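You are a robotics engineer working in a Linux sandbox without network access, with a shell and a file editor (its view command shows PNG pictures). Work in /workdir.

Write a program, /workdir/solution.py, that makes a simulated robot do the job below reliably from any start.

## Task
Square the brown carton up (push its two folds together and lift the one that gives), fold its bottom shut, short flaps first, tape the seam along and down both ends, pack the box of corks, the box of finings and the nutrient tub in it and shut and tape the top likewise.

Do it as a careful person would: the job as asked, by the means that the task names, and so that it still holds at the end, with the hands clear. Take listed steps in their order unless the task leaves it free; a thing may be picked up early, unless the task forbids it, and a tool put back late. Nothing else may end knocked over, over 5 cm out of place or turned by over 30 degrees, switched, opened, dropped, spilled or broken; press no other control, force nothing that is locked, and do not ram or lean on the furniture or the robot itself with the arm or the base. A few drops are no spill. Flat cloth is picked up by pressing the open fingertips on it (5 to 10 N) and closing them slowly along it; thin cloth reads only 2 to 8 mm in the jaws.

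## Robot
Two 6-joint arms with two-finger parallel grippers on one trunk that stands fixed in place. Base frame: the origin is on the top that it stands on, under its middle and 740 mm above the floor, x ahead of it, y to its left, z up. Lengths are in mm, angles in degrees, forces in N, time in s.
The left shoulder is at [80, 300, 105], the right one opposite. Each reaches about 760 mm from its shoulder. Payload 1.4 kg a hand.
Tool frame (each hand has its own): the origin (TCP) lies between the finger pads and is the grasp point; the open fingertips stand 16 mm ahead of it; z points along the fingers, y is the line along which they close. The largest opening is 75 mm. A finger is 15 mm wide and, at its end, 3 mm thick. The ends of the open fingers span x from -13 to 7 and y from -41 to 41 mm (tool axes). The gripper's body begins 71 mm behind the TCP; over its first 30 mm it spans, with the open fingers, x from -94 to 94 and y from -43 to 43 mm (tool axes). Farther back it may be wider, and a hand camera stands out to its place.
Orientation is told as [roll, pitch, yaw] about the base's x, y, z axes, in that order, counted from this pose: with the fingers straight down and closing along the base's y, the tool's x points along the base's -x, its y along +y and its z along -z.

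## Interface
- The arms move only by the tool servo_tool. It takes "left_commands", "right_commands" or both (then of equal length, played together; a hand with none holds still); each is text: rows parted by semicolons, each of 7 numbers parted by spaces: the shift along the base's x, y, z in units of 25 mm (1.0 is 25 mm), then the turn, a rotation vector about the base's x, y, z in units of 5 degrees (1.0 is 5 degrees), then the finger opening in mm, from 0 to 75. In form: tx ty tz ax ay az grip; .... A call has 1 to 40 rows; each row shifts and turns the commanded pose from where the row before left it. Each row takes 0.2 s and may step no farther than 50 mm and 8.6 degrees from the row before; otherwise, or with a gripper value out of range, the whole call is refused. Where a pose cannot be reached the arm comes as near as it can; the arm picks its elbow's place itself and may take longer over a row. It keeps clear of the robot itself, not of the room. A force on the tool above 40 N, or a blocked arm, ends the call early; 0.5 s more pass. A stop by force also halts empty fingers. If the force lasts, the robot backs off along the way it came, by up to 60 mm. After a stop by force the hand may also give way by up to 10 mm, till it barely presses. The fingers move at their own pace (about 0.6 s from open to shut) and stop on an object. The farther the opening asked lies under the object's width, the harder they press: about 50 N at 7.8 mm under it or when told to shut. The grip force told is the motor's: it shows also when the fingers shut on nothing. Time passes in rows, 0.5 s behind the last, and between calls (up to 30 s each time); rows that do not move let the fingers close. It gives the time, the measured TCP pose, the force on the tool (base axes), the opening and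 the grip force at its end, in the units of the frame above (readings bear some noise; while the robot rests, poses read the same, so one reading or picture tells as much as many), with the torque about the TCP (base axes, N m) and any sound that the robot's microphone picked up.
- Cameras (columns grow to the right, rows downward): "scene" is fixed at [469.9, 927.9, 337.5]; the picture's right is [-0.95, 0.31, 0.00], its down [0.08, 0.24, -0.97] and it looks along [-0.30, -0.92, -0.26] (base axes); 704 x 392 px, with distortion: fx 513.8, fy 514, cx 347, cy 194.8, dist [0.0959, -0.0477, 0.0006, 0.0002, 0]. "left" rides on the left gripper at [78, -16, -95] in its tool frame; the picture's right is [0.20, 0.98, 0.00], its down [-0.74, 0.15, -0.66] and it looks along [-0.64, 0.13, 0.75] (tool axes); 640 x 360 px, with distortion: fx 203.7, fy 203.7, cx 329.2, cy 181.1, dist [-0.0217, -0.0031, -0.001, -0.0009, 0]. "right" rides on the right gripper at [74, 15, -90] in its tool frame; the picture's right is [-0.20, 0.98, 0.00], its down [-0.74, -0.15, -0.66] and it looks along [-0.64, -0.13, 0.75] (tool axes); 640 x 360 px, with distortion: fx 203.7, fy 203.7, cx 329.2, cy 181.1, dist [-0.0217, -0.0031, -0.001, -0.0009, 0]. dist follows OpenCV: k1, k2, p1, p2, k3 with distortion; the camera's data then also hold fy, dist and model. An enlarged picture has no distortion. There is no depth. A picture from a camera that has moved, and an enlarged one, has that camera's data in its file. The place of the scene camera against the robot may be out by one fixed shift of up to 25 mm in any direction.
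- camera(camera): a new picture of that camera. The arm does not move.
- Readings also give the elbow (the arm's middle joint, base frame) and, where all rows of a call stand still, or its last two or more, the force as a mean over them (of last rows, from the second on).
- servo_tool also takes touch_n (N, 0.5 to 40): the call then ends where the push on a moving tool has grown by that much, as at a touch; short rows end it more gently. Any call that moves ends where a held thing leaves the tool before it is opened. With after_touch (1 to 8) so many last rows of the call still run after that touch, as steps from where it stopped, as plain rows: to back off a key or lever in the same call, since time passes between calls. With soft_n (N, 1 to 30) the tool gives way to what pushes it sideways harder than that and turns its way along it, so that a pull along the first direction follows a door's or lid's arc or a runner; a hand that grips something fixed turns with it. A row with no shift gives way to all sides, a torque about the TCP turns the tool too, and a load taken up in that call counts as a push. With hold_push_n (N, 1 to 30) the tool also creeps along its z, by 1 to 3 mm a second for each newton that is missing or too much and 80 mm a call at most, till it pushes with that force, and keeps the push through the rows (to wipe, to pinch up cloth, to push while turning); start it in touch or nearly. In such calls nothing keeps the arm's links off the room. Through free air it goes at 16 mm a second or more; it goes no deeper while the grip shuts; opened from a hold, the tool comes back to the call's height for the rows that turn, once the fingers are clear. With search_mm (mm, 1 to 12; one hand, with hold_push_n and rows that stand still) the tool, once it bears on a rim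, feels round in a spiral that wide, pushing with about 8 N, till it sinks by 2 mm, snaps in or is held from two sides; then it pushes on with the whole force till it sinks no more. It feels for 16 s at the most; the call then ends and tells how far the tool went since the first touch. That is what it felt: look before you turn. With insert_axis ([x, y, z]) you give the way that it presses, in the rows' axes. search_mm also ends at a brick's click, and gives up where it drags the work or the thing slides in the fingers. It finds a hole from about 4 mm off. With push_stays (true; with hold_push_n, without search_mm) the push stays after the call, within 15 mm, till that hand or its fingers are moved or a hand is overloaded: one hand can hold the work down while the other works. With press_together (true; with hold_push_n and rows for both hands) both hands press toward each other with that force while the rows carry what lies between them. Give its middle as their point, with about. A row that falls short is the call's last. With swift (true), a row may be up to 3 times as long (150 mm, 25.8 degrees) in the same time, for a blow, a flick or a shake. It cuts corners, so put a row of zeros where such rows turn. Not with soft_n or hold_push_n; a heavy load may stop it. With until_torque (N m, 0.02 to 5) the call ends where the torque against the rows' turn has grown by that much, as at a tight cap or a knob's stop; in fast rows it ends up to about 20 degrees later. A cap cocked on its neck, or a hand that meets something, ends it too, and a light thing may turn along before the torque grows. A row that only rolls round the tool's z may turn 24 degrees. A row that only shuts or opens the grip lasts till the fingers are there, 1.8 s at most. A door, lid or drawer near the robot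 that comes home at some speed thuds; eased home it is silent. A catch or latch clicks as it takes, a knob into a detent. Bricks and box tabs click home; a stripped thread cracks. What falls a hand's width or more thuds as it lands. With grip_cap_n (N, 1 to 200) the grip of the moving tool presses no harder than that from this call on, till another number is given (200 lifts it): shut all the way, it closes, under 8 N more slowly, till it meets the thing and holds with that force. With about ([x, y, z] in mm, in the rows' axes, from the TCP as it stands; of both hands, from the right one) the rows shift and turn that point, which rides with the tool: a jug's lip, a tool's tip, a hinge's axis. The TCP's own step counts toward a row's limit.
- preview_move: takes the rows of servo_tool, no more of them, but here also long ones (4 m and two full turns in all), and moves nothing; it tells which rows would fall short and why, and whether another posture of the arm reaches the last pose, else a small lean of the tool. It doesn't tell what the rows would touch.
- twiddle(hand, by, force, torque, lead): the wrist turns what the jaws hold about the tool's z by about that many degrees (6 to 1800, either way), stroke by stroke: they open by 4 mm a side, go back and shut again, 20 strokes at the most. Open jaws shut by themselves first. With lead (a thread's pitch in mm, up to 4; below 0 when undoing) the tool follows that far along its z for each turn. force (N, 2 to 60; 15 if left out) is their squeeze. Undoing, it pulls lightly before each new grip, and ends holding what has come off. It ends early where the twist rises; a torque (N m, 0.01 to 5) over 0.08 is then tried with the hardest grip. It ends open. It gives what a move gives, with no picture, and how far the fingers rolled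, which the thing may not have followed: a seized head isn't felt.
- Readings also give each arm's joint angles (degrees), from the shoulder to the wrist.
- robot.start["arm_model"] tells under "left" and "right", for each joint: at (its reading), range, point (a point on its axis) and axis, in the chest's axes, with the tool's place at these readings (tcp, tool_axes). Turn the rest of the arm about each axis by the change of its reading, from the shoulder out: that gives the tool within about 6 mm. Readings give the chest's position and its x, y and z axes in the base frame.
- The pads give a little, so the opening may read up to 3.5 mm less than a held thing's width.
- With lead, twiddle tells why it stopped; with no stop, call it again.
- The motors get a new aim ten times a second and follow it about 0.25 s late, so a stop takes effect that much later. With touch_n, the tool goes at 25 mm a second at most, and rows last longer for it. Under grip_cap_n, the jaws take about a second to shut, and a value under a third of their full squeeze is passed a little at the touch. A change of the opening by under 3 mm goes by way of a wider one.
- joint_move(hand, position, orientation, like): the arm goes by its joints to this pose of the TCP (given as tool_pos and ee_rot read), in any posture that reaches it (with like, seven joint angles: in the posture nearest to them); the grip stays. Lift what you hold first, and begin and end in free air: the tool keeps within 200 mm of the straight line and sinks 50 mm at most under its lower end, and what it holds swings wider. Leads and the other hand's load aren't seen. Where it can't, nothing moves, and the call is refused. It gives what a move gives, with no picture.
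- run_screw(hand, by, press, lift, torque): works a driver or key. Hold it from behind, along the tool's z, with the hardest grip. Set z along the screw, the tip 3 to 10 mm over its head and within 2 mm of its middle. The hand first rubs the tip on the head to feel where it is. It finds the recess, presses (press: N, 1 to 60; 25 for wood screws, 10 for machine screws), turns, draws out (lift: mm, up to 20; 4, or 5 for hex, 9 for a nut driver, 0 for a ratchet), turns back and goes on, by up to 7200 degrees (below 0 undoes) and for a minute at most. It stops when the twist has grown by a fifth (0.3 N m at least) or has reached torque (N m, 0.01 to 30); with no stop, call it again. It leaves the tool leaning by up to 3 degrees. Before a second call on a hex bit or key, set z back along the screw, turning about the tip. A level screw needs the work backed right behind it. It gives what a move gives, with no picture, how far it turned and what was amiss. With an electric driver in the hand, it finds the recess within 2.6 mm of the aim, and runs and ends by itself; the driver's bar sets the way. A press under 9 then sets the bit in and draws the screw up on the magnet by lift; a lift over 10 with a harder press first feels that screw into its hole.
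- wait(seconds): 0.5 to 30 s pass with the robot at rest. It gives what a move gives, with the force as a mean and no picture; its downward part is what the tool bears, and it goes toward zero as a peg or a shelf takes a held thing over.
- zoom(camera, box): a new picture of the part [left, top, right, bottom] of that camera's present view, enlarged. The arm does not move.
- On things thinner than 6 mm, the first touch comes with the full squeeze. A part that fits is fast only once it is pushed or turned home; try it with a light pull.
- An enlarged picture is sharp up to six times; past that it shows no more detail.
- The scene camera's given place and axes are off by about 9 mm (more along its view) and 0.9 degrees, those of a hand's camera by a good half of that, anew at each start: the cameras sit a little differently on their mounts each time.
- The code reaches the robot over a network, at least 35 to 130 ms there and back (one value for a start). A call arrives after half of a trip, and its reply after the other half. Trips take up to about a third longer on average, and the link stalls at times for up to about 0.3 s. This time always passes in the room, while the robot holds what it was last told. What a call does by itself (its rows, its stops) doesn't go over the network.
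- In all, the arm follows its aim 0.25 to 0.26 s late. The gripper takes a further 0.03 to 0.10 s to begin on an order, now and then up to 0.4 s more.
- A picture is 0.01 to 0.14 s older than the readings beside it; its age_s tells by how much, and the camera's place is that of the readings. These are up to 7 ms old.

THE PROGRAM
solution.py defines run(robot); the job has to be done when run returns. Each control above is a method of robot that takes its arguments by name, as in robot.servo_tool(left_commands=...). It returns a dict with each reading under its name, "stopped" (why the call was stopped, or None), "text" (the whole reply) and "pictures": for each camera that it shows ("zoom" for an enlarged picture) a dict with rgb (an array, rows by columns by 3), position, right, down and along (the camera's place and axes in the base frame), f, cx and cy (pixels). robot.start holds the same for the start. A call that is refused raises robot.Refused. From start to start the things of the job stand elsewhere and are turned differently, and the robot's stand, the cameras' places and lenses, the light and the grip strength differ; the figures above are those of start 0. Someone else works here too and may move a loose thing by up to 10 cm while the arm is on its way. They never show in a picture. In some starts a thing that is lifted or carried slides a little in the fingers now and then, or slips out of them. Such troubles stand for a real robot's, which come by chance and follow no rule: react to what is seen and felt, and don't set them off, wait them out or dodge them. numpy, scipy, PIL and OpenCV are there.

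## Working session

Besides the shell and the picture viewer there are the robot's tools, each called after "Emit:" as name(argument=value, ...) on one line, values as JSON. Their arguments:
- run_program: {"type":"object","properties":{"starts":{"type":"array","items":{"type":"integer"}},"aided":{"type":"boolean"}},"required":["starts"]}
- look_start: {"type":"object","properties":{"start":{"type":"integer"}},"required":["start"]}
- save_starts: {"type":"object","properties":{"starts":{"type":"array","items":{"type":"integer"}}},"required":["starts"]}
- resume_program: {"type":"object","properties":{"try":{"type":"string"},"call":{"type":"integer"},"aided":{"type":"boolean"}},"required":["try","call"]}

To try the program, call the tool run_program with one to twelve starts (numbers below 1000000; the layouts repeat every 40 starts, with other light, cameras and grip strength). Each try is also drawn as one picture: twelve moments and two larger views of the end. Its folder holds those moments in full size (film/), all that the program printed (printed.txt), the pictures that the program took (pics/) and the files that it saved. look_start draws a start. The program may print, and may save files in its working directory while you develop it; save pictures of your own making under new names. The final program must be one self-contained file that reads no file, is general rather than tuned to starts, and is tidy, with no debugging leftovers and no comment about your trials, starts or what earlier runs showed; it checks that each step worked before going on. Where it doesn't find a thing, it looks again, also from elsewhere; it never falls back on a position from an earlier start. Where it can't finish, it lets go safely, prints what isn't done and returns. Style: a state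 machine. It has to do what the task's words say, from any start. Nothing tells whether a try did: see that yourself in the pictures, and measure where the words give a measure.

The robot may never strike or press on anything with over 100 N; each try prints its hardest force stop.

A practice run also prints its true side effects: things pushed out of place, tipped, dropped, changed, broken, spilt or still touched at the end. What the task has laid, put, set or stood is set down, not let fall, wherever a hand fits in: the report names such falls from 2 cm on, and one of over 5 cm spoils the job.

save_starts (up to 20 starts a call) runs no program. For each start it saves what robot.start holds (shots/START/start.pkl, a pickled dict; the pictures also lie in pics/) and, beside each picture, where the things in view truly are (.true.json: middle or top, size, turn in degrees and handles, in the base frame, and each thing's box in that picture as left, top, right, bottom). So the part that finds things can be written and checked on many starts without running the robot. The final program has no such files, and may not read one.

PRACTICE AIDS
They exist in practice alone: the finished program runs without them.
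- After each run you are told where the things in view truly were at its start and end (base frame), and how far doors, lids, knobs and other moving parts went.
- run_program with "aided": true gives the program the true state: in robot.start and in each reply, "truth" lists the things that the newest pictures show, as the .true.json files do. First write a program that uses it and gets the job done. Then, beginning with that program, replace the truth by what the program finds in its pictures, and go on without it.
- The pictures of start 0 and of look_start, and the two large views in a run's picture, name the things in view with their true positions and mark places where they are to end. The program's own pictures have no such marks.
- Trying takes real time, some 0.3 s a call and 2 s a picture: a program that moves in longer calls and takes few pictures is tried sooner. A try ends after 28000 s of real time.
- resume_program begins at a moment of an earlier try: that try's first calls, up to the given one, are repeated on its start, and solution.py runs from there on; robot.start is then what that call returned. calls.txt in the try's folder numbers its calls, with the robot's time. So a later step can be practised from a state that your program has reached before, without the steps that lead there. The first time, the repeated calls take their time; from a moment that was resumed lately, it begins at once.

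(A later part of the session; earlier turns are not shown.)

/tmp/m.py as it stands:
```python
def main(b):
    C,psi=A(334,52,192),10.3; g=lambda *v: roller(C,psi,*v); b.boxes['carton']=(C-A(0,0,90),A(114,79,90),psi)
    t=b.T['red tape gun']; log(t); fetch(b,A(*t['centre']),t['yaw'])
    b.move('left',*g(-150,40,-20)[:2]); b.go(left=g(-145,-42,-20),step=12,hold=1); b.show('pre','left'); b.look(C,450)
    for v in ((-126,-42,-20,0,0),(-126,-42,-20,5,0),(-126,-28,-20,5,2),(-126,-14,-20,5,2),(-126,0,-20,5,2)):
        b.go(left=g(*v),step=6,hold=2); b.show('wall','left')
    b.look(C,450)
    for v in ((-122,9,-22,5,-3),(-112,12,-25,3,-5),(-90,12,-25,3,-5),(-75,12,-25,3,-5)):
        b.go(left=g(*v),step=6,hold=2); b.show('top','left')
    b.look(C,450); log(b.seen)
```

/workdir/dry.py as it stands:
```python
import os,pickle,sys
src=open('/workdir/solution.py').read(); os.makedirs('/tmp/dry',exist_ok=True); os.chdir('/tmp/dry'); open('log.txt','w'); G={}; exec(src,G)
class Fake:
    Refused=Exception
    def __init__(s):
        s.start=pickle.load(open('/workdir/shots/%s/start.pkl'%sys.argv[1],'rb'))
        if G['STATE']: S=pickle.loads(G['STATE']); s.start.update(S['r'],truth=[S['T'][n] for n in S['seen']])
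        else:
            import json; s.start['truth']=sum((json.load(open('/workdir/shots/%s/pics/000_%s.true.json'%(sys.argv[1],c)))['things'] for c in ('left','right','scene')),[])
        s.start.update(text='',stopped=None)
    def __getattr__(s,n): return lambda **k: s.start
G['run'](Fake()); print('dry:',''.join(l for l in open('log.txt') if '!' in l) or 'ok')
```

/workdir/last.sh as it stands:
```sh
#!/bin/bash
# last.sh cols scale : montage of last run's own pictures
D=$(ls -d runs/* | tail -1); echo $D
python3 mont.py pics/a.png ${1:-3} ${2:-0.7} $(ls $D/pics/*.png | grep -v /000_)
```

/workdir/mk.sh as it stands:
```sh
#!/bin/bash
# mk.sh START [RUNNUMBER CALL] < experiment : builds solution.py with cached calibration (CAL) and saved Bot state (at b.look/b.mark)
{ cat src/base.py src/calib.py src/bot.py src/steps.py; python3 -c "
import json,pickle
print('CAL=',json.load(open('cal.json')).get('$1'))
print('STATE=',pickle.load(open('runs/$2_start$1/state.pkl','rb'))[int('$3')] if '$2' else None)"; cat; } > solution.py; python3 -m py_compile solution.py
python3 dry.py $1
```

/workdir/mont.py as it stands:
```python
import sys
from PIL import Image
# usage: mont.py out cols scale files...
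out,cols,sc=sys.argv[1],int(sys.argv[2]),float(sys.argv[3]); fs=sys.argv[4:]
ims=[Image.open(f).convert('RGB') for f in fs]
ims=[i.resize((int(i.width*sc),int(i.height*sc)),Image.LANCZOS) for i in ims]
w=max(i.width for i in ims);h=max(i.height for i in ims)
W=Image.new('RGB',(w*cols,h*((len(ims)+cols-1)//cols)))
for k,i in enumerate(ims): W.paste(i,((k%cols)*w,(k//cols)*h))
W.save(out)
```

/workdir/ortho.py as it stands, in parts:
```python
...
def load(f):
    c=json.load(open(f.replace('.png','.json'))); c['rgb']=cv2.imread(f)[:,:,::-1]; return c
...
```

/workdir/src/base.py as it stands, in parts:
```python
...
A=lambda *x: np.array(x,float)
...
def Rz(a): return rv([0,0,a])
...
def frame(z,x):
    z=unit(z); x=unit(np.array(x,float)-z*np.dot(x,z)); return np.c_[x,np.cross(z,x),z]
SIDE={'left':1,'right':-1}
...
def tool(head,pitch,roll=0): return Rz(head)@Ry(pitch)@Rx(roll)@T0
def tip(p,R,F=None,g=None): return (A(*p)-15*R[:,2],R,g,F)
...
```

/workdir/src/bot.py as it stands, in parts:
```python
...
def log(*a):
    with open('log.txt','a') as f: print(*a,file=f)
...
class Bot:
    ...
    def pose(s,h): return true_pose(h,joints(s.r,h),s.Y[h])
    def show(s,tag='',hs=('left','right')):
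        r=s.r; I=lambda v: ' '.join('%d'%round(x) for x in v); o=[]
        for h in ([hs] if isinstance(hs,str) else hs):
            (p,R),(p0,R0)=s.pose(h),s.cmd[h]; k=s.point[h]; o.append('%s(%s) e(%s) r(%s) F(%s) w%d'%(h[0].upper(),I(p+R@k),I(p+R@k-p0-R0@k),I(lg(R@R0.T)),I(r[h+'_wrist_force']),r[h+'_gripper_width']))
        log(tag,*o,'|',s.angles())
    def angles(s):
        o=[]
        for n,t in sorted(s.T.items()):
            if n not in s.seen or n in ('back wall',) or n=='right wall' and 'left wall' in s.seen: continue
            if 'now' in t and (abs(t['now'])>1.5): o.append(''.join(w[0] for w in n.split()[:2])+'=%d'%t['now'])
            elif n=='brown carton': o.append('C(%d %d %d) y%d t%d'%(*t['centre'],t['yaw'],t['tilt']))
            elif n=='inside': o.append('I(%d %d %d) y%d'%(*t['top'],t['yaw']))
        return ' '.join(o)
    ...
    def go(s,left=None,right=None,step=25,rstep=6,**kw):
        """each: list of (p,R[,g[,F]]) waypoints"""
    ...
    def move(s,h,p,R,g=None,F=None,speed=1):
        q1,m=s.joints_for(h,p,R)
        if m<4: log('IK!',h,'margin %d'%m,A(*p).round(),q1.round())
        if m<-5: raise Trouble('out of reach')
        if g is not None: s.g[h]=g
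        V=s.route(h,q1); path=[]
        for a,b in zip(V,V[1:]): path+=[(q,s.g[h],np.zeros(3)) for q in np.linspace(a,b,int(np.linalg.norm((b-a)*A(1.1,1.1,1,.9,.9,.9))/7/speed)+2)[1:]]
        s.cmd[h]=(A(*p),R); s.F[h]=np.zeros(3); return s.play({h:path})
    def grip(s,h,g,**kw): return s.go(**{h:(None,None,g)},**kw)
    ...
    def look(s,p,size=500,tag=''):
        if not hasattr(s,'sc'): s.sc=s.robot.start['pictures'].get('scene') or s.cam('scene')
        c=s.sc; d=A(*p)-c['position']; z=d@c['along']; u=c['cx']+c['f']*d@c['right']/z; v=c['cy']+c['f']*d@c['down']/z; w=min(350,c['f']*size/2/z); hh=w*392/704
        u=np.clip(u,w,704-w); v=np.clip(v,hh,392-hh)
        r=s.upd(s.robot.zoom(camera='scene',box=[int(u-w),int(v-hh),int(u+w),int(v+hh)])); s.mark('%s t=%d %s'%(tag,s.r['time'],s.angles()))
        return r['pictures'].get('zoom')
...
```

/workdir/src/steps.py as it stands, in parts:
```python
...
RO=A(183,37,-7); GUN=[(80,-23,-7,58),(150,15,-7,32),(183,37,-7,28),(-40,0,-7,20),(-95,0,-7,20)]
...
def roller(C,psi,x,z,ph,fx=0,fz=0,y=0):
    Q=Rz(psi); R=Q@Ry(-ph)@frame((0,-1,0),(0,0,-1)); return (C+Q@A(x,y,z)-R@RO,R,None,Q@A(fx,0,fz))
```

View /workdir/pics/a.png

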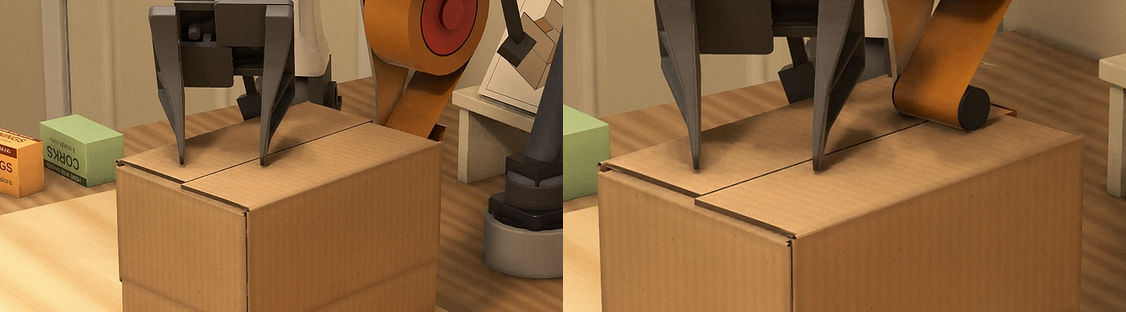

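```bash
cd /workdir && ./mk.sh 11 034 154 <<'E' 
def main(b):
    C,psi=A(334,52,192),10.3; g=lambda *v: roller(C,psi,*v); Q=Rz(psi); W=lambda *v: C+Q@A(*v)
    def do(*v):
        b.go(left=g(*v),step=4,hold=0); p,R=b.pose('left'); log(v,((p+R@RO-C)@Rz(psi)).round(),b.r['left_wrist_force'],'RIP'*('heard' in b.r['text']))
    R0=tool(psi+45,33); R1=tool(psi+80,30)
    b.go(right=[tip(W(65,0,3),R0),tip(W(65,0,25),R0)],step=8,hold=2); b.show('lift','right'); b.look(C,300)
    b.go(right=[tip(W(50,-55,25),R1),tip(W(30,-58,2),R1),tip(W(30,-58,0),R1,A(0,0,-14))],step=10,hold=2); b.show('side','right')
    for x in (-40,-25,-10): do(x,6,-20,0,-8)
    b.look(C,300)
    for x in (5,20,35,50,65,80,95): do(x,6,-20-x*.2,0,-8)
    b.look(C,300)
E
```

```text
dry: NEAR! -14 [0, 36, 19] [array([309.,  40., 383.]), array([391.,  53., 225.])]
NEAR! -18 [1, 35, 20] [array([309.,  40., 383.]), array([374., -13., 200.])]
NEAR! 1 [3, 35, 21] [array([323.,  43., 383.]), array([374., -13., 200.])]
NEAR! -1 [3, 35, 21] [array([338.,  46., 383.]), array([374., -13., 200.])]
NEAR! -1 [0, 35, 21] [array([353.,  48., 383.]), array([374., -13., 200.])]
NEAR! -1 [3, 35, 18] [array([371.,  52., 382.]), array([374., -13., 200.])]
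NEAR! -1 [0, 35, 18] [array([395.,  56., 380.]), array([374., -13., 200.])]
NEAR! 4 [0, 35, 18] [array([419.,  60., 378.]), array([374., -13., 200.])]
```

Emit:
resume_program(try="034_start11", call=154, aided=true)

```text
start 11: the program ran to its end; ended at 430 s after 2 calls; force stops 0; side effects: parcel back is still touched; parcel back bottom is still touched; parcel front bottom is still touched; parcel gun is still touched; picture: runs/035_start11/film.png
truly, at the start (base frame, mm): brown carton middle [348.0, -25.0, 14.0], turned 89.0 degrees; box of corks middle [232.0, -215.0, 37.0], turned -86.0 degrees; brown carton inside top [392.0, -26.0, 91.0], turned 89.0 degrees; box of finings middle [322.0, -229.0, 40.0], turned 103.0 degrees; nutrient tub middle [421.0, -181.0, 44.0], turned -148.0 degrees; red tape gun middle [329.0, 363.0, 41.0], turned -176.0 degrees; brown carton right bottom flap middle [435.0, 159.0, 16.0], turned to -0.0 degrees (shut 90.0, open 0.0); brown carton right wall middle [350.0, 160.0, 16.0], turned to 2.0 degrees (shut 90.0, open 0.0); brown carton back wall middle [350.0, 125.0, 23.0], turned to 178.0 degrees (shut 90.0, open 0.0); brown carton back bottom flap middle [438.0, 124.0, 23.0], turned to 0.0 degrees (shut 90.0, open 0.0); brown carton back top flap middle [261.0, 126.0, 23.0], turned to 0.0 degrees (shut 90.0, open 0.0); brown carton left bottom flap middle [432.0, -61.0, 20.0], turned to 0.0 degrees (shut 90.0, open 0.0); brown carton left wall middle [347.0, -60.0, 20.0], turned to 2.0 degrees (shut 90.0, open 0.0); packing board middle [329.0, 50.0, 6.0], turned 89.0 degrees; brown carton left top flap middle [262.0, -59.0, 20.0], turned to 0.0 degrees (shut 90.0, open 0.0); brown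 carton front bottom flap middle [436.0, -26.0, 14.0], turned to 0.0 degrees (shut 90.0, open 0.0)
truly, at the end (base frame, mm): brown carton middle [324.0, 129.0, 138.0], turned -170.0 degrees; box of corks middle [222.0, -473.0, 25.0], turned -88.0 degrees; brown carton inside top [337.0, 53.0, 183.0], turned -170.0 degrees; box of finings middle [308.0, -479.0, 28.0], turned 104.0 degrees; nutrient tub middle [394.0, -480.0, 32.0], turned -148.0 degrees; brown carton left bottom flap middle [406.0, 67.0, 185.0], turned to 90.2 degrees (shut 90.0, open 0.0); brown carton back bottom flap middle [337.0, 14.0, 189.0], turned to 90.3 degrees (shut 90.0, open 0.0); red tape gun middle [270.0, 43.0, 353.0], turned -173.0 degrees; brown carton front bottom flap middle [331.0, 91.0, 189.0], turned to 90.3 degrees (shut 90.0, open 0.0); brown carton left wall middle [444.0, 72.0, 138.0], turned to 87.4 degrees (shut 90.0, open 0.0); brown carton back wall middle [344.0, -23.0, 138.0], turned to 92.6 degrees (shut 90.0, open 0.0); brown carton right bottom flap middle [262.0, 39.0, 185.0], turned to 90.1 degrees (shut 90.0, open 0.0); brown carton left top flap middle [444.0, 72.0, 54.0], turned to 0.0 degrees (shut 90.0, open 0.0); brown carton back top flap middle [344.0, -24.0, 50.0], turned to -0.3 degrees (shut 90.0, open 0.0); brown carton right wall middle [224.0, 34.0, 138.0], turned to 87.4 degrees (shut 90.0, open 0.0); brown carton front top flap middle [324.0, 128.0, 50.0], turned to 1.0 degrees (shut 90.0, open 0.0)
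truly, parts that move: brown carton right bottom flap turns from 90 (shut) to 0 (open) degrees: -0 at the start, -0 to 90.1 on the way, 90.1 at the end; brown carton right wall turns from 90 (shut) to 0 (open) degrees: 2 at the start, 2 to 87.4 on the way, 87.4 at the end; brown carton back wall turns from 90 (shut) to 0 (open) degrees: 178 at the start, 92.6 to 178 on the way, 92.6 at the end; brown carton back bottom flap turns from 90 (shut) to 0 (open) degrees: 0 at the start, 0 to 90.3 on the way, 90.3 at the end; brown carton back top flap turns from 90 (shut) to 0 (open) degrees: 0 at the start, -0.3 to 0 on the way, -0.3 at the end; brown carton left bottom flap turns from 90 (shut) to 0 (open) degrees: 0 at the start, 0 to 90.2 on the way, 90.2 at the end; brown carton left wall turns from 90 (shut) to 0 (open) degrees: 2 at the start, 2 to 87.4 on the way, 87.4 at the end; brown carton left top flap turns from 90 (shut) to 0 (open) degrees: 0 at the start, 0 to 0 on the way, 0 at the end
```

```bash
cd /workdir && D=$(./last.sh 2 0.9); cut -c1-330 $D/log.txt | sed 's/ I(.*//; s/ lb=.*//' | grep -v NEAR
```

```text
   >> right hand out of reach, approached as far as the arm can: row 1 (row 1: the arm would meet the other arm; short by 6.0 mm and 1.0 degrees)
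TROUBLE! stopped
 L(270 42 196) e(-10 0 -2) r(1 2 -1) F(-3 0 0) w21 R(394 56 192) e(0 0 0) r(0 0 0) F(1 -2 15) w59 | bb=90 C(324 129 138) y-170 t90 fb=90
== call 156  t=429 bb=90 C(324 129 138) y-170 t90 fb=90
```

View /workdir/pics/a.png

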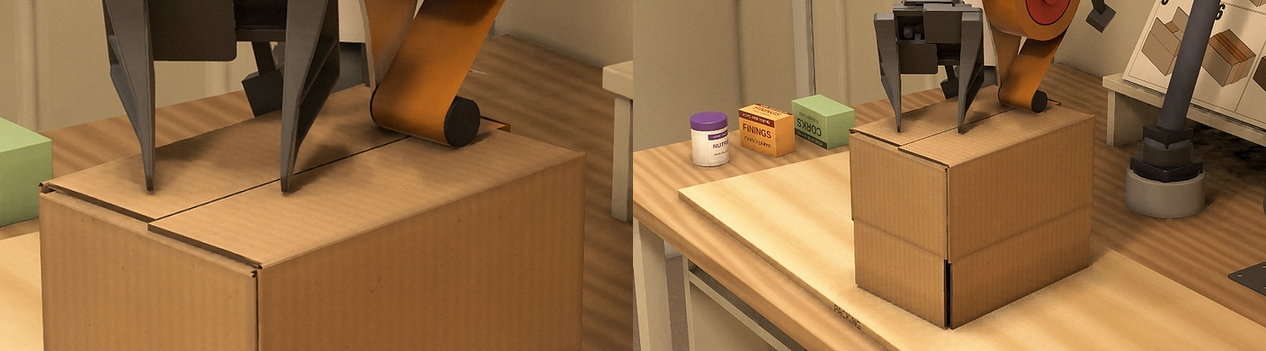

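```bash
cd /workdir && sed -n '/^def main/,$p' solution.py | sed 's/    b.go(right=\[tip(W(65,0,3),R0),tip(W(65,0,25),R0)\]/    do(-62,6,-15,0,-3); R0=tool(psi+55,25); R1=tool(psi+80,25); b.go(right=[tip(W(65,0,3),R0),tip(W(70,-10,25),R0)]/' > /tmp/m.py;  ./mk.sh 11 034 154 < /tmp/m.py
```

```text
dry: NEAR! -12 [0, 36, 19] [array([286.,  36., 384.]), array([392.,  49., 205.])]
NEAR! -8 [3, 36, 19] [array([286.,  36., 384.]), array([399.,  42., 223.])]
NEAR! 2 [0, 35, 21] [array([286.,  36., 384.]), array([374., -13., 198.])]
NEAR! 8 [3, 35, 18] [array([371.,  52., 382.]), array([374., -13., 198.])]
NEAR! 8 [0, 35, 18] [array([395.,  56., 380.]), array([374., -13., 198.])]
```

Emit:
resume_program(try="034_start11", call=154, aided=true)

```text
start 11: the program ran to its end; ended at 457 s after 16 calls; force stops 0; side effects: parcel back bottom is still touched; parcel gun is still touched; picture: runs/036_start11/film.png
truly, at the start (base frame, mm): brown carton middle [348.0, -25.0, 14.0], turned 89.0 degrees; box of corks middle [232.0, -215.0, 37.0], turned -86.0 degrees; brown carton inside top [392.0, -26.0, 91.0], turned 89.0 degrees; box of finings middle [322.0, -229.0, 40.0], turned 103.0 degrees; nutrient tub middle [421.0, -181.0, 44.0], turned -148.0 degrees; red tape gun middle [329.0, 363.0, 41.0], turned -176.0 degrees; brown carton right bottom flap middle [435.0, 159.0, 16.0], turned to -0.0 degrees (shut 90.0, open 0.0); brown carton right wall middle [350.0, 160.0, 16.0], turned to 2.0 degrees (shut 90.0, open 0.0); brown carton back wall middle [350.0, 125.0, 23.0], turned to 178.0 degrees (shut 90.0, open 0.0); brown carton back bottom flap middle [438.0, 124.0, 23.0], turned to 0.0 degrees (shut 90.0, open 0.0); brown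 carton back top flap middle [261.0, 126.0, 23.0], turned to 0.0 degrees (shut 90.0, open 0.0); brown carton left bottom flap middle [432.0, -61.0, 20.0], turned to 0.0 degrees (shut 90.0, open 0.0); brown carton left wall middle [347.0, -60.0, 20.0], turned to 2.0 degrees (shut 90.0, open 0.0); packing board middle [329.0, 50.0, 6.0], turned 89.0 degrees; brown carton left top flap middle [262.0, -59.0, 20.0], turned to 0.0 degrees (shut 90.0, open 0.0); brown carton front bottom flap middle [436.0, -26.0, 14.0], turned to 0.0 degrees (shut 90.0, open 0.0)
truly, at the end (base frame, mm): brown carton middle [324.0, 129.0, 138.0], turned -170.0 degrees; box of corks middle [222.0, -473.0, 25.0], turned -88.0 degrees; brown carton inside top [338.0, 53.0, 183.0], turned -170.0 degrees; box of finings middle [308.0, -479.0, 28.0], turned 104.0 degrees; nutrient tub middle [394.0, -480.0, 32.0], turned -148.0 degrees; brown carton back bottom flap middle [338.0, 14.0, 189.0], turned to 90.3 degrees (shut 90.0, open 0.0); red tape gun middle [469.0, 79.0, 344.0], turned -172.0 degrees; brown carton back wall middle [344.0, -24.0, 138.0], turned to 92.6 degrees (shut 90.0, open 0.0); brown carton left bottom flap middle [407.0, 67.0, 185.0], turned to 90.2 degrees (shut 90.0, open 0.0); brown carton front bottom flap middle [331.0, 91.0, 189.0], turned to 90.2 degrees (shut 90.0, open 0.0); brown carton left wall middle [445.0, 71.0, 138.0], turned to 87.4 degrees (shut 90.0, open 0.0); brown carton back top flap middle [344.0, -24.0, 50.0], turned to 0.0 degrees (shut 90.0, open 0.0); brown carton right wall middle [224.0, 33.0, 138.0], turned to 87.4 degrees (shut 90.0, open 0.0); brown carton left top flap middle [445.0, 72.0, 53.0], turned to 0.0 degrees (shut 90.0, open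 0.0); packing board middle [329.0, 50.0, 6.0], turned 89.0 degrees; brown carton front top flap middle [324.0, 128.0, 50.0], turned to 0.6 degrees (shut 90.0, open 0.0)
truly, parts that move: brown carton right bottom flap turns from 90 (shut) to 0 (open) degrees: -0 at the start, -0 to 90.1 on the way, 90 at the end; brown carton right wall turns from 90 (shut) to 0 (open) degrees: 2 at the start, 2 to 87.4 on the way, 87.4 at the end; brown carton back wall turns from 90 (shut) to 0 (open) degrees: 178 at the start, 92.6 to 178 on the way, 92.6 at the end; brown carton back bottom flap turns from 90 (shut) to 0 (open) degrees: 0 at the start, 0 to 90.3 on the way, 90.3 at the end; brown carton back top flap turns from 90 (shut) to 0 (open) degrees: 0 at the start, -0.3 to 0 on the way, 0 at the end; brown carton left bottom flap turns from 90 (shut) to 0 (open) degrees: 0 at the start, 0 to 90.2 on the way, 90.2 at the end; brown carton left wall turns from 90 (shut) to 0 (open) degrees: 2 at the start, 2 to 87.4 on the way, 87.4 at the end; brown carton left top flap turns from 90 (shut) to 0 (open) degrees: 0 at the start, 0 to 0 on the way, 0 at the end
```

```bash
cd /workdir && D=$(./last.sh 2 0.9); cut -c1-330 $D/log.txt | sed 's/ I(.*//; s/ lb=.*//' | grep -v NEAR
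```

```text
(-62, 6, -15, 0, -3) [-62.   2.   4.] [1.6, -0.3, 0.0] RIP
lift R(401 54 218) e(-3 2 0) r(0 1 -1) F(-1 1 -3) w59 | bb=90 C(324 129 138) y-170 t90 fb=90
== call 157  t=433 bb=90 C(324 129 138) y-170 t90 fb=90
side R(372 0 192) e(-2 3 -1) r(-1 2 -2) F(2 0 16) w59 | bb=90 C(324 129 138) y-170 t90 fb=90
(-40, 6, -20, 0, -8) [-46.   2.   4.] [-3.3, 0.0, 2.1] 
(-25, 6, -20, 0, -8) [-32.   1.   3.] [-2.8, -0.8, 0.9] RIP
(-10, 6, -20, 0, -8) [-18.   1.   4.] [-2.2, -0.2, 0.7] RIP
== call 162  t=443 bb=90 C(324 129 138) y-170 t90 fb=90
(5, 6, -21.0, 0, -8) [-1.  3.  4.] [-3.3, 0.0, 2.4] RIP
(20, 6, -24.0, 0, -8) [16.  2.  4.] [-3.8, 0.1, 0.9] RIP
(35, 6, -27.0, 0, -8) [32.  1.  3.] [-3.1, -0.1, 0.8] RIP
(50, 6, -30.0, 0, -8) [46.  1.  3.] [-4.7, -0.8, 0.9] RIP
(65, 6, -33.0, 0, -8) [64.  0.  3.] [-4.6, -0.5, 0.8] 
(80, 6, -36.0, 0, -8) [78.  1.  3.] [-3.7, -0.4, 1.3] RIP
(95, 6, -39.0, 0, -8) [92.  0.  3.] [-6.1, -0.5, 0.1] RIP
== call 170  t=457 bb=90 C(324 129 138) y-170 t90 fb=90
```

View /workdir/pics/a.png

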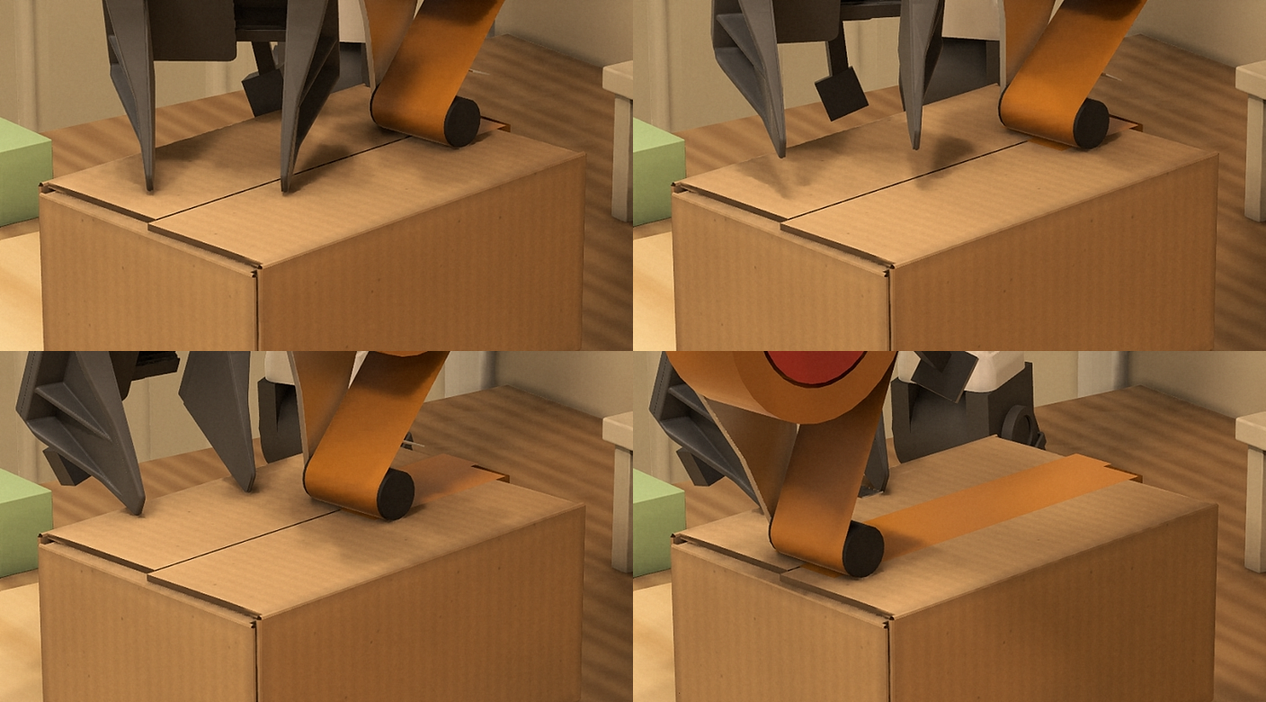

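```bash
cd /workdir
./mk.sh 11 036 170 <<'E' | grep -v NEAR
def main(b):
    C,psi=A(334,52,192),10.3; g=lambda *v: roller(C,psi,*v); Q=Rz(psi); W=lambda *v: C+Q@A(*v)
    def do(*v):
        b.go(left=g(*v),step=4,hold=0); p,R=b.pose('left'); log(v,((p+R@RO-C)@Rz(psi)).round(),b.r['left_wrist_force'],'RIP'*('heard' in b.r['text']),b.angles()[:30])
    for v in ((106,5,-45,0,-6),(112,5,-48,0,-3),(119,1,-50,-.5,-1),(123,-8,-50,-1.5,0),(123,-12,-50,-4,0),(123,-15,-50,-6,0),(123,-30,-50,-6,0),(123,-45,-50,-6,0),(123,-60,-50,-6,0)): do(*v)
    b.look(W(110,0,-20),300)
    for v in ((123,-60,-40,-6,0),(123,-60,-30,-6,0),(125,-60,-20,-6,0)): do(*v)
    b.look(W(110,0,-20),300)
    for v in ((125,-60,-20,0,0),(150,-70,-20,0,0),(180,-70,-20,0,0)): do(*v)
    b.look(W(110,0,-20),300)
E
```

```text
dry: ok
```

Emit:
resume_program(try="036_start11", call=170, aided=true)

```text
start 11: the program ran to its end; ended at 483 s after 18 calls; force stops 0; side effects: parcel back bottom is still touched; parcel gun is still touched; picture: runs/037_start11/film.png
truly, at the start (base frame, mm): brown carton middle [348.0, -25.0, 14.0], turned 89.0 degrees; box of corks middle [232.0, -215.0, 37.0], turned -86.0 degrees; brown carton inside top [392.0, -26.0, 91.0], turned 89.0 degrees; box of finings middle [322.0, -229.0, 40.0], turned 103.0 degrees; nutrient tub middle [421.0, -181.0, 44.0], turned -148.0 degrees; red tape gun middle [329.0, 363.0, 41.0], turned -176.0 degrees; brown carton right bottom flap middle [435.0, 159.0, 16.0], turned to -0.0 degrees (shut 90.0, open 0.0); brown carton right wall middle [350.0, 160.0, 16.0], turned to 2.0 degrees (shut 90.0, open 0.0); brown carton back wall middle [350.0, 125.0, 23.0], turned to 178.0 degrees (shut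 90.0, open 0.0); brown carton back bottom flap middle [438.0, 124.0, 23.0], turned to 0.0 degrees (shut 90.0, open 0.0); brown carton back top flap middle [261.0, 126.0, 23.0], turned to 0.0 degrees (shut 90.0, open 0.0); brown carton left bottom flap middle [432.0, -61.0, 20.0], turned to 0.0 degrees (shut 90.0, open 0.0); brown carton left wall middle [347.0, -60.0, 20.0], turned to 2.0 degrees (shut 90.0, open 0.0); packing board middle [329.0, 50.0, 6.0], turned 89.0 degrees; brown carton left top flap middle [262.0, -59.0, 20.0], turned to 0.0 degrees (shut 90.0, open 0.0); brown carton front bottom flap middle [436.0, -26.0, 14.0], turned to 0.0 degrees (shut 90.0, open 0.0)
truly, at the end (base frame, mm): brown carton middle [324.0, 129.0, 138.0], turned -170.0 degrees; box of corks middle [222.0, -473.0, 25.0], turned -88.0 degrees; brown carton inside top [337.0, 54.0, 183.0], turned -170.0 degrees; box of finings middle [308.0, -479.0, 28.0], turned 104.0 degrees; nutrient tub middle [394.0, -480.0, 32.0], turned -148.0 degrees; brown carton back bottom flap middle [338.0, 15.0, 189.0], turned to 90.3 degrees (shut 90.0, open 0.0); red tape gun middle [505.0, 89.0, 280.0], turned -174.0 degrees; brown carton back wall middle [344.0, -23.0, 138.0], turned to 92.6 degrees (shut 90.0, open 0.0); brown carton left bottom flap middle [407.0, 67.0, 184.0], turned to 92.2 degrees (shut 90.0, open 0.0); brown carton front bottom flap middle [331.0, 92.0, 189.0], turned to 90.4 degrees (shut 90.0, open 0.0); brown carton left wall middle [444.0, 72.0, 138.0], turned to 87.4 degrees (shut 90.0, open 0.0); brown carton back top flap middle [344.0, -23.0, 50.0], turned to -0.6 degrees (shut 90.0, open 0.0); brown carton right wall middle [224.0, 34.0, 138.0], turned to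 87.4 degrees (shut 90.0, open 0.0); brown carton left top flap middle [444.0, 72.0, 54.0], turned to 0.0 degrees (shut 90.0, open 0.0); packing board middle [329.0, 50.0, 6.0], turned 89.0 degrees; brown carton front top flap middle [324.0, 129.0, 50.0], turned to 1.1 degrees (shut 90.0, open 0.0)
truly, parts that move: brown carton right bottom flap turns from 90 (shut) to 0 (open) degrees: -0 at the start, -0 to 91.1 on the way, 91.1 at the end; brown carton right wall turns from 90 (shut) to 0 (open) degrees: 2 at the start, 2 to 87.4 on the way, 87.4 at the end; brown carton back wall turns from 90 (shut) to 0 (open) degrees: 178 at the start, 92.6 to 178 on the way, 92.6 at the end; brown carton back bottom flap turns from 90 (shut) to 0 (open) degrees: 0 at the start, 0 to 90.3 on the way, 90.3 at the end; brown carton back top flap turns from 90 (shut) to 0 (open) degrees: 0 at the start, -0.6 to 0.6 on the way, -0.6 at the end; brown carton left bottom flap turns from 90 (shut) to 0 (open) degrees: 0 at the start, 0 to 92.2 on the way, 92.2 at the end; brown carton left wall turns from 90 (shut) to 0 (open) degrees: 2 at the start, 2 to 87.4 on the way, 87.4 at the end; brown carton left top flap turns from 90 (shut) to 0 (open) degrees: 0 at the start, 0 to 0 on the way, 0 at the end
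```

```bash
cd /workdir && D=$(./last.sh 2 0.9); cut -c1-330 $D/log.txt | sed 's/ I(.*//; s/ lb=.*//' | grep -v NEAR
```

```text
(106, 5, -45, 0, -6) [105.   0.   3.] [-5.2, -0.2, 0.1] RIP bb=90 C(324 129 138) y-170 t90
(112, 5, -48, 0, -3) [113.   1.   4.] [-7.6, -0.1, -4.5]  bb=90 C(324 129 138) y-170 t90
(119, 1, -50, -0.5, -1) [116.   2.   5.] [-5.5, 0.6, -4.3]  bb=90 C(324 129 138) y-170 t90
(123, -8, -50, -1.5, 0) [108.   5.   5.] [0.1, 0.1, -1.4]  bb=90 C(324 129 138) y-170 t90
(123, -12, -50, -4, 0) [94. 11.  5.] [7.2, -0.1, -1.5]  bb=90 C(324 129 138) y-170 t90
   >> heard: snap
(123, -15, -50, -6, 0) [80. 18.  7.] [7.9, -0.3, -2.8] RIP bb=90 C(324 129 138) y-170 t90
(123, -30, -50, -6, 0) [68. 21.  5.] [7.3, -0.4, 0.7]  bb=90 C(324 129 138) y-170 t90
(123, -45, -50, -6, 0) [60. 22.  4.] [7.4, -0.8, 3.0]  bb=90 C(324 129 138) y-170 t90
(123, -60, -50, -6, 0) [51. 23.  4.] [7.1, -0.5, 3.7]  bb=90 C(324 129 138) y-170 t90
== call 180  t=469 bb=90 C(324 129 138) y-170 t90 fb=90
(123, -60, -40, -6, 0) [37. 18.  3.] [6.1, 0.7, 6.6]  bb=90 C(324 129 138) y-170 t90
(123, -60, -30, -6, 0) [26. 15.  2.] [3.3, 1.1, 9.0]  bb=90 C(324 129 138) y-170 t90
(125, -60, -20, -6, 0) [24. 12.  1.] [2.3, 0.5, 14.9]  bb=90 C(324 128 138) y-170 t90
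== call 184  t=477 bb=90 C(324 128 138) y-170 t90 fb=90
(125, -60, -20, 0, 0) [122. -11.   2.] [-0.2, 0.1, 1.9] RIP bb=90 C(324 128 138) y-170 t90
   >> heard: snap
(150, -70, -20, 0, 0) [137.  -9. -28.] [-5.5, -2.0, 3.6] RIP bb=90 C(324 128 138) y-170 t90
(180, -70, -20, 0, 0) [184.   2. -69.] [-6.5, 0.5, -6.0]  bb=90 C(324 129 138) y-170 t90
== call 188  t=483 bb=90 C(324 129 138) y-170 t90 fb=90
```

View /workdir/pics/a.png

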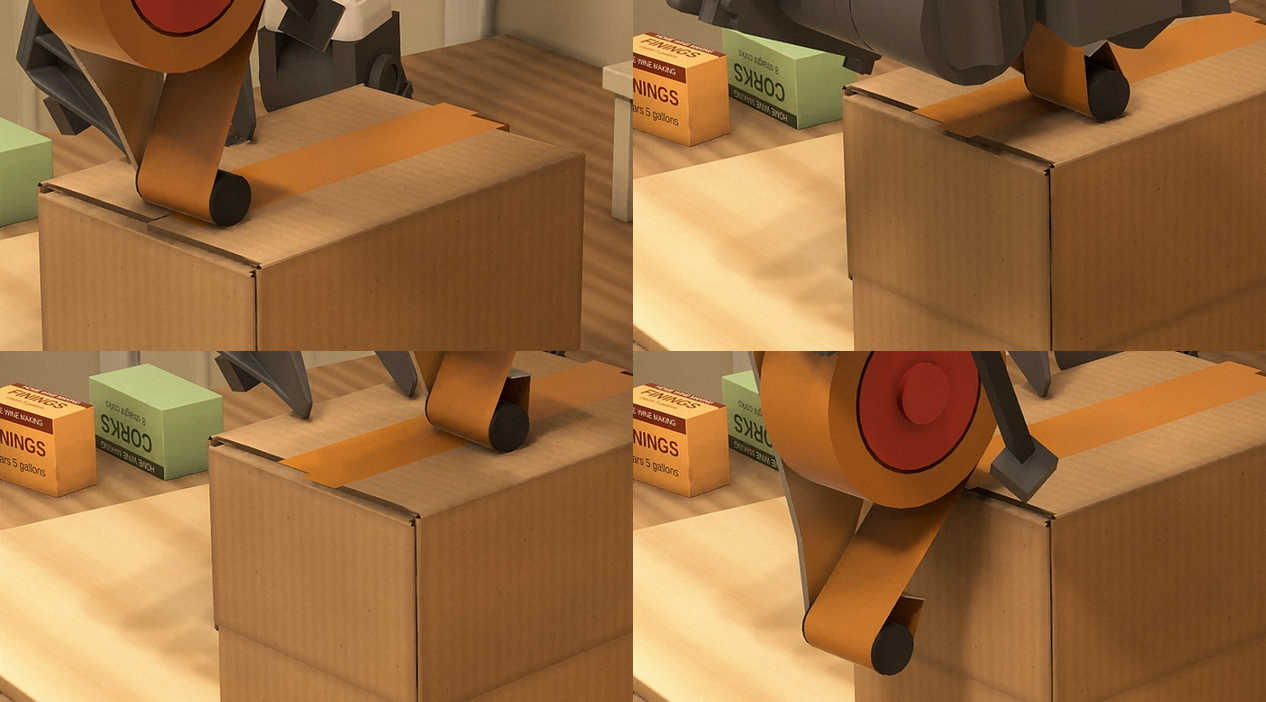

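```bash
cd /workdir && sed -n '/^def main/,$p' solution.py | sed 's/(106,5,-45,0,-6),(112,5,-48,0,-3),(119,1,-50,-.5,-1),(123,-8,-50,-1.5,0),(123,-12,-50,-4,0)/(106,5,-45,0,-7),(115,4,-48,0,-3),(124,0,-50,0,-1),(129,-14,-50,0,0),(125,-15,-50,-3,0)/' > /tmp/m.py;  ./mk.sh 11 036 170 < /tmp/m.py
```

```text
dry: ok
```

Emit:
resume_program(try="036_start11", call=170, aided=true)

```text
start 11: the program ran to its end; ended at 484 s after 18 calls; force stops 0; side effects: parcel back bottom is still touched; parcel gun is still touched; picture: runs/038_start11/film.png
truly, at the start (base frame, mm): brown carton middle [348.0, -25.0, 14.0], turned 89.0 degrees; box of corks middle [232.0, -215.0, 37.0], turned -86.0 degrees; brown carton inside top [392.0, -26.0, 91.0], turned 89.0 degrees; box of finings middle [322.0, -229.0, 40.0], turned 103.0 degrees; nutrient tub middle [421.0, -181.0, 44.0], turned -148.0 degrees; red tape gun middle [329.0, 363.0, 41.0], turned -176.0 degrees; brown carton right bottom flap middle [435.0, 159.0, 16.0], turned to -0.0 degrees (shut 90.0, open 0.0); brown carton right wall middle [350.0, 160.0, 16.0], turned to 2.0 degrees (shut 90.0, open 0.0); brown carton back wall middle [350.0, 125.0, 23.0], turned to 178.0 degrees (shut 90.0, open 0.0); brown carton back bottom flap middle [438.0, 124.0, 23.0], turned to 0.0 degrees (shut 90.0, open 0.0); brown carton back top flap middle [261.0, 126.0, 23.0], turned to 0.0 degrees (shut 90.0, open 0.0); brown carton left bottom flap middle [432.0, -61.0, 20.0], turned to 0.0 degrees (shut 90.0, open 0.0); brown carton left wall middle [347.0, -60.0, 20.0], turned to 2.0 degrees (shut 90.0, open 0.0); packing board middle [329.0, 50.0, 6.0], turned 89.0 degrees; brown carton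 left top flap middle [262.0, -59.0, 20.0], turned to 0.0 degrees (shut 90.0, open 0.0); brown carton front bottom flap middle [436.0, -26.0, 14.0], turned to 0.0 degrees (shut 90.0, open 0.0)
truly, at the end (base frame, mm): brown carton middle [314.0, 126.0, 138.0], turned -168.0 degrees; box of corks middle [222.0, -473.0, 25.0], turned -88.0 degrees; brown carton inside top [330.0, 50.0, 183.0], turned -168.0 degrees; box of finings middle [308.0, -479.0, 28.0], turned 104.0 degrees; nutrient tub middle [394.0, -480.0, 32.0], turned -148.0 degrees; brown carton back bottom flap middle [331.0, 11.0, 189.0], turned to 90.3 degrees (shut 90.0, open 0.0); red tape gun middle [507.0, 87.0, 279.0], turned -172.0 degrees; brown carton back wall middle [339.0, -26.0, 138.0], turned to 92.5 degrees (shut 90.0, open 0.0); brown carton left bottom flap middle [398.0, 67.0, 185.0], turned to 90.1 degrees (shut 90.0, open 0.0); brown carton front bottom flap middle [322.0, 88.0, 189.0], turned to 90.2 degrees (shut 90.0, open 0.0); brown carton left wall middle [436.0, 73.0, 138.0], turned to 87.5 degrees (shut 90.0, open 0.0); brown carton back top flap middle [339.0, -26.0, 50.0], turned to 0.6 degrees (shut 90.0, open 0.0); brown carton right wall middle [217.0, 27.0, 138.0], turned to 87.5 degrees (shut 90.0, open 0.0); brown carton left top flap middle [436.0, 73.0, 54.0], turned to 0.0 degrees (shut 90.0, open 0.0); packing board middle [328.0, 50.0, 6.0], turned 89.0 degrees; brown carton front top flap middle [314.0, 125.0, 50.0], turned to 0.5 degrees (shut 90.0, open 0.0)
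truly, parts that move: brown carton right bottom flap turns from 90 (shut) to 0 (open) degrees: -0 at the start, -0 to -0 on the way, -0 at the end; brown carton right wall turns from 90 (shut) to 0 (open) degrees: 2 at the start, 2 to 87.5 on the way, 87.5 at the end; brown carton back wall turns from 90 (shut) to 0 (open) degrees: 178 at the start, 92.5 to 178 on the way, 92.5 at the end; brown carton back bottom flap turns from 90 (shut) to 0 (open) degrees: 0 at the start, 0 to 90.3 on the way, 90.3 at the end; brown carton back top flap turns from 90 (shut) to 0 (open) degrees: 0 at the start, 0 to 0.6 on the way, 0.6 at the end; brown carton left bottom flap turns from 90 (shut) to 0 (open) degrees: 0 at the start, 0 to 90.2 on the way, 90.1 at the end; brown carton left wall turns from 90 (shut) to 0 (open) degrees: 2 at the start, 2 to 87.5 on the way, 87.5 at the end; brown carton left top flap turns from 90 (shut) to 0 (open) degrees: 0 at the start, 0 to 0 on the way, 0 at the end
```

```bash
cd /workdir && D=$(./last.sh 2 0.9); cut -c1-330 $D/log.txt | sed 's/ I(.*//; s/ lb=.*//' | grep -v NEAR
```

```text
(106, 5, -45, 0, -7) [105.   1.   3.] [-6.0, -0.5, 0.5] RIP bb=90 C(324 129 138) y-170 t90
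(115, 4, -48, 0, -3) [115.   0.   4.] [-6.8, -0.2, -3.9]  bb=90 C(324 129 138) y-170 t90
(124, 0, -50, 0, -1) [131.   1.  -2.] [-2.1, 0.6, -3.8]  bb=90 C(324 129 138) y-170 t90
(129, -14, -50, 0, 0) [133.   1. -15.] [0.2, 0.3, -3.1]  bb=90 C(324 129 138) y-170 t90
(125, -15, -50, -3, 0) [127.   1. -17.] [9.9, 0.1, -2.6]  bb=90 C(324 129 138) y-170 t90
(123, -15, -50, -6, 0) [124.   1. -16.] [14.3, 0.2, -2.6] RIP bb=90 C(324 129 138) y-170 t90
(123, -30, -50, -6, 0) [123.   1. -28.] [13.1, 0.1, -1.0] RIP bb=90 C(323 129 138) y-170 t90
(123, -45, -50, -6, 0) [122.   1. -41.] [12.6, -0.4, -1.1]  bb=90 C(323 129 138) y-170 t90
(123, -60, -50, -6, 0) [121.   1. -56.] [12.7, 0.1, -2.9] RIP bb=90 C(322 129 138) y-170 t90
== call 180  t=470 bb=90 C(322 129 138) y-170 t90 fb=90
   >> heard: snap
(123, -60, -40, -6, 0) [117.   2. -58.] [12.4, 1.1, -2.6] RIP bb=90 C(315 126 138) y-168 t90
(123, -60, -30, -6, 0) [121.   2. -56.] [10.3, 2.2, -2.5]  bb=90 C(315 126 138) y-168 t90
(125, -60, -20, -6, 0) [125.  -0. -50.] [10.5, 1.4, 0.2]  bb=90 C(314 126 138) y-168 t90
== call 184  t=478 bb=90 C(314 126 138) y-168 t90 fb=90
(125, -60, -20, 0, 0) [134.  -2. -51.] [2.7, 0.2, -2.7]  bb=90 C(314 126 138) y-168 t90
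(150, -70, -20, 0, 0) [156.  -0. -70.] [-5.3, -0.2, -7.3]  bb=90 C(314 126 138) y-168 t90
(180, -70, -20, 0, 0) [185.  -0. -71.] [-6.3, 0.0, -6.7]  bb=90 C(314 126 138) y-168 t90
== call 188  t=483 bb=90 C(314 126 138) y-168 t90 fb=90
```

View /workdir/pics/a.png

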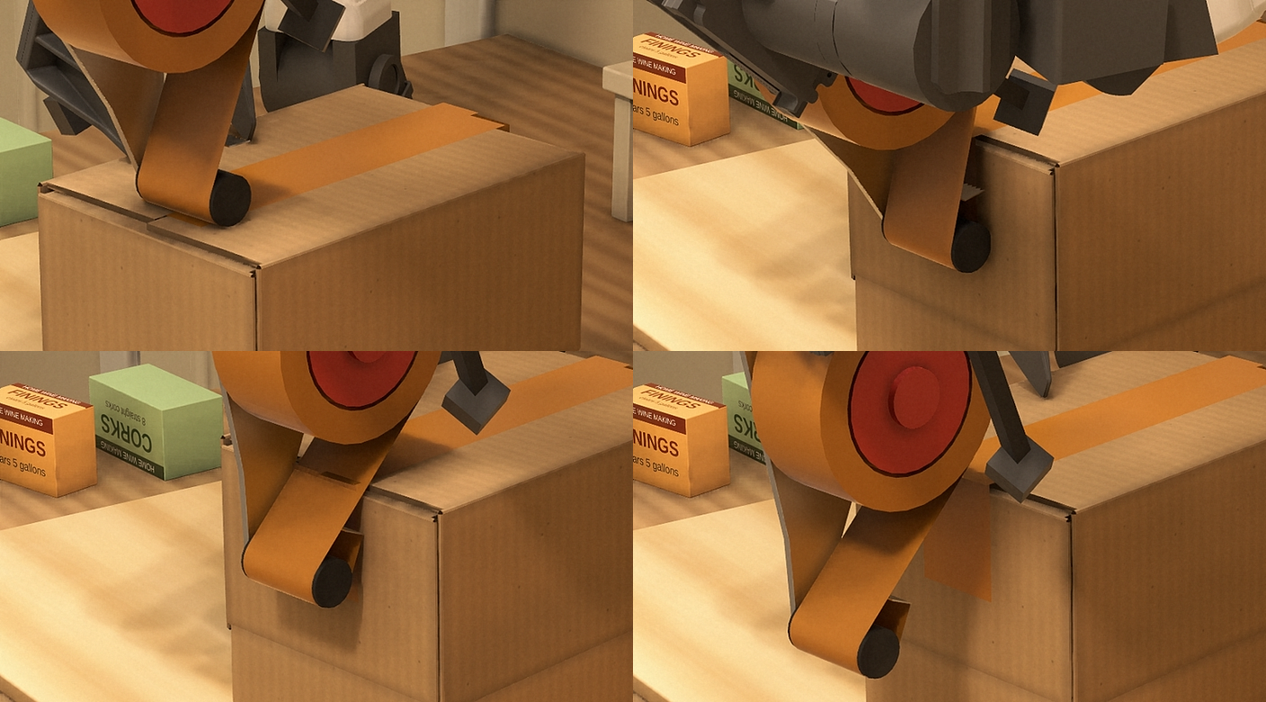

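```bash
cd /workdir
./mk.sh 11 038 188 <<'E' 
def main(b):
    C,psi=A(327,50,192),12; Q=Rz(psi); W=lambda *v: C+Q@A(*v)
    b.go(left=roller(C,psi,180,40,-20)); R1=tool(psi+80,25)
    b.go(right=[tip(W(30,-58,3),R1),tip(W(30,-58,25),R1),tip(W(10,-150,30),R1)],step=12)
    G=Rz(-176); p=A(329,363,41)+G@A(-42,-17,-7); R=G@frame((0,0,-1),(1,0,0))
    b.move('left',p+A(0,0,80),R); b.point['left']=A(0,0,12); b.go(left=(p,R),step=10,hold=1); b.show('gun','left'); b.load['left']=(0,A(0,0,0)); b.held['left']=None
    b.go(left=(p,R)); b.grip('left',60); b.go(left=(p+A(0,0,90),R)); b.boxes['gun']=(A(329,363,41),A(154,63,29),-176)
    def both(c,psi,roll,out,f,hd=0):
        Q=Rz(psi); return dict(left=tip(c+Q@A(0,79+out,0),tool(-75,12),Q@A(0,-f,0),0),right=tip(c+Q@A(0,-79-out,0),tool(psi+90+hd,0,roll),Q@A(0,f,0),60))
    def run(w,**k): b.go(**{h:[x[h] for x in w] for h in SIDE},**k); b.show()
    c=W(0,0,-54); w=both(c,psi,-90,30,0,-15)
    b.move('right',*w['right'][:3]); b.move('left',*w['left'][:3]); b.look(c,600)
    run([both(c,psi,-90,0,0,-15),both(c,psi,-90,0,7,-15)],step=8,hold=1)
    c1=A(330,30,205)
    run([both(c+A(0,0,20),psi,-90,0,7,-15),both(c1,-8,-90,0,7)],step=10,rstep=4,hold=1)
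    run([both(c1,-8,r,0,7) for r in (-60,-30,0)],rstep=6); b.look(c,600)
    run([both(c1,-8,r,0,7) for r in (30,60,90)],rstep=6,hold=1)
    c2=A(330,30,66)
    run([both(c2,-8,90,0,7)],step=10,hold=1); b.look(c,600)
    run([both(c2,-8,90,0,0),both(c2,-8,90,30,0)],step=10); b.look(c,600)
E
```

```text
dry: LOW! left -24
IK! right margin -12 [317. -63.  66.] [  13.   36.   62. -101.   70.   88.]
TROUBLE! out of reach
```

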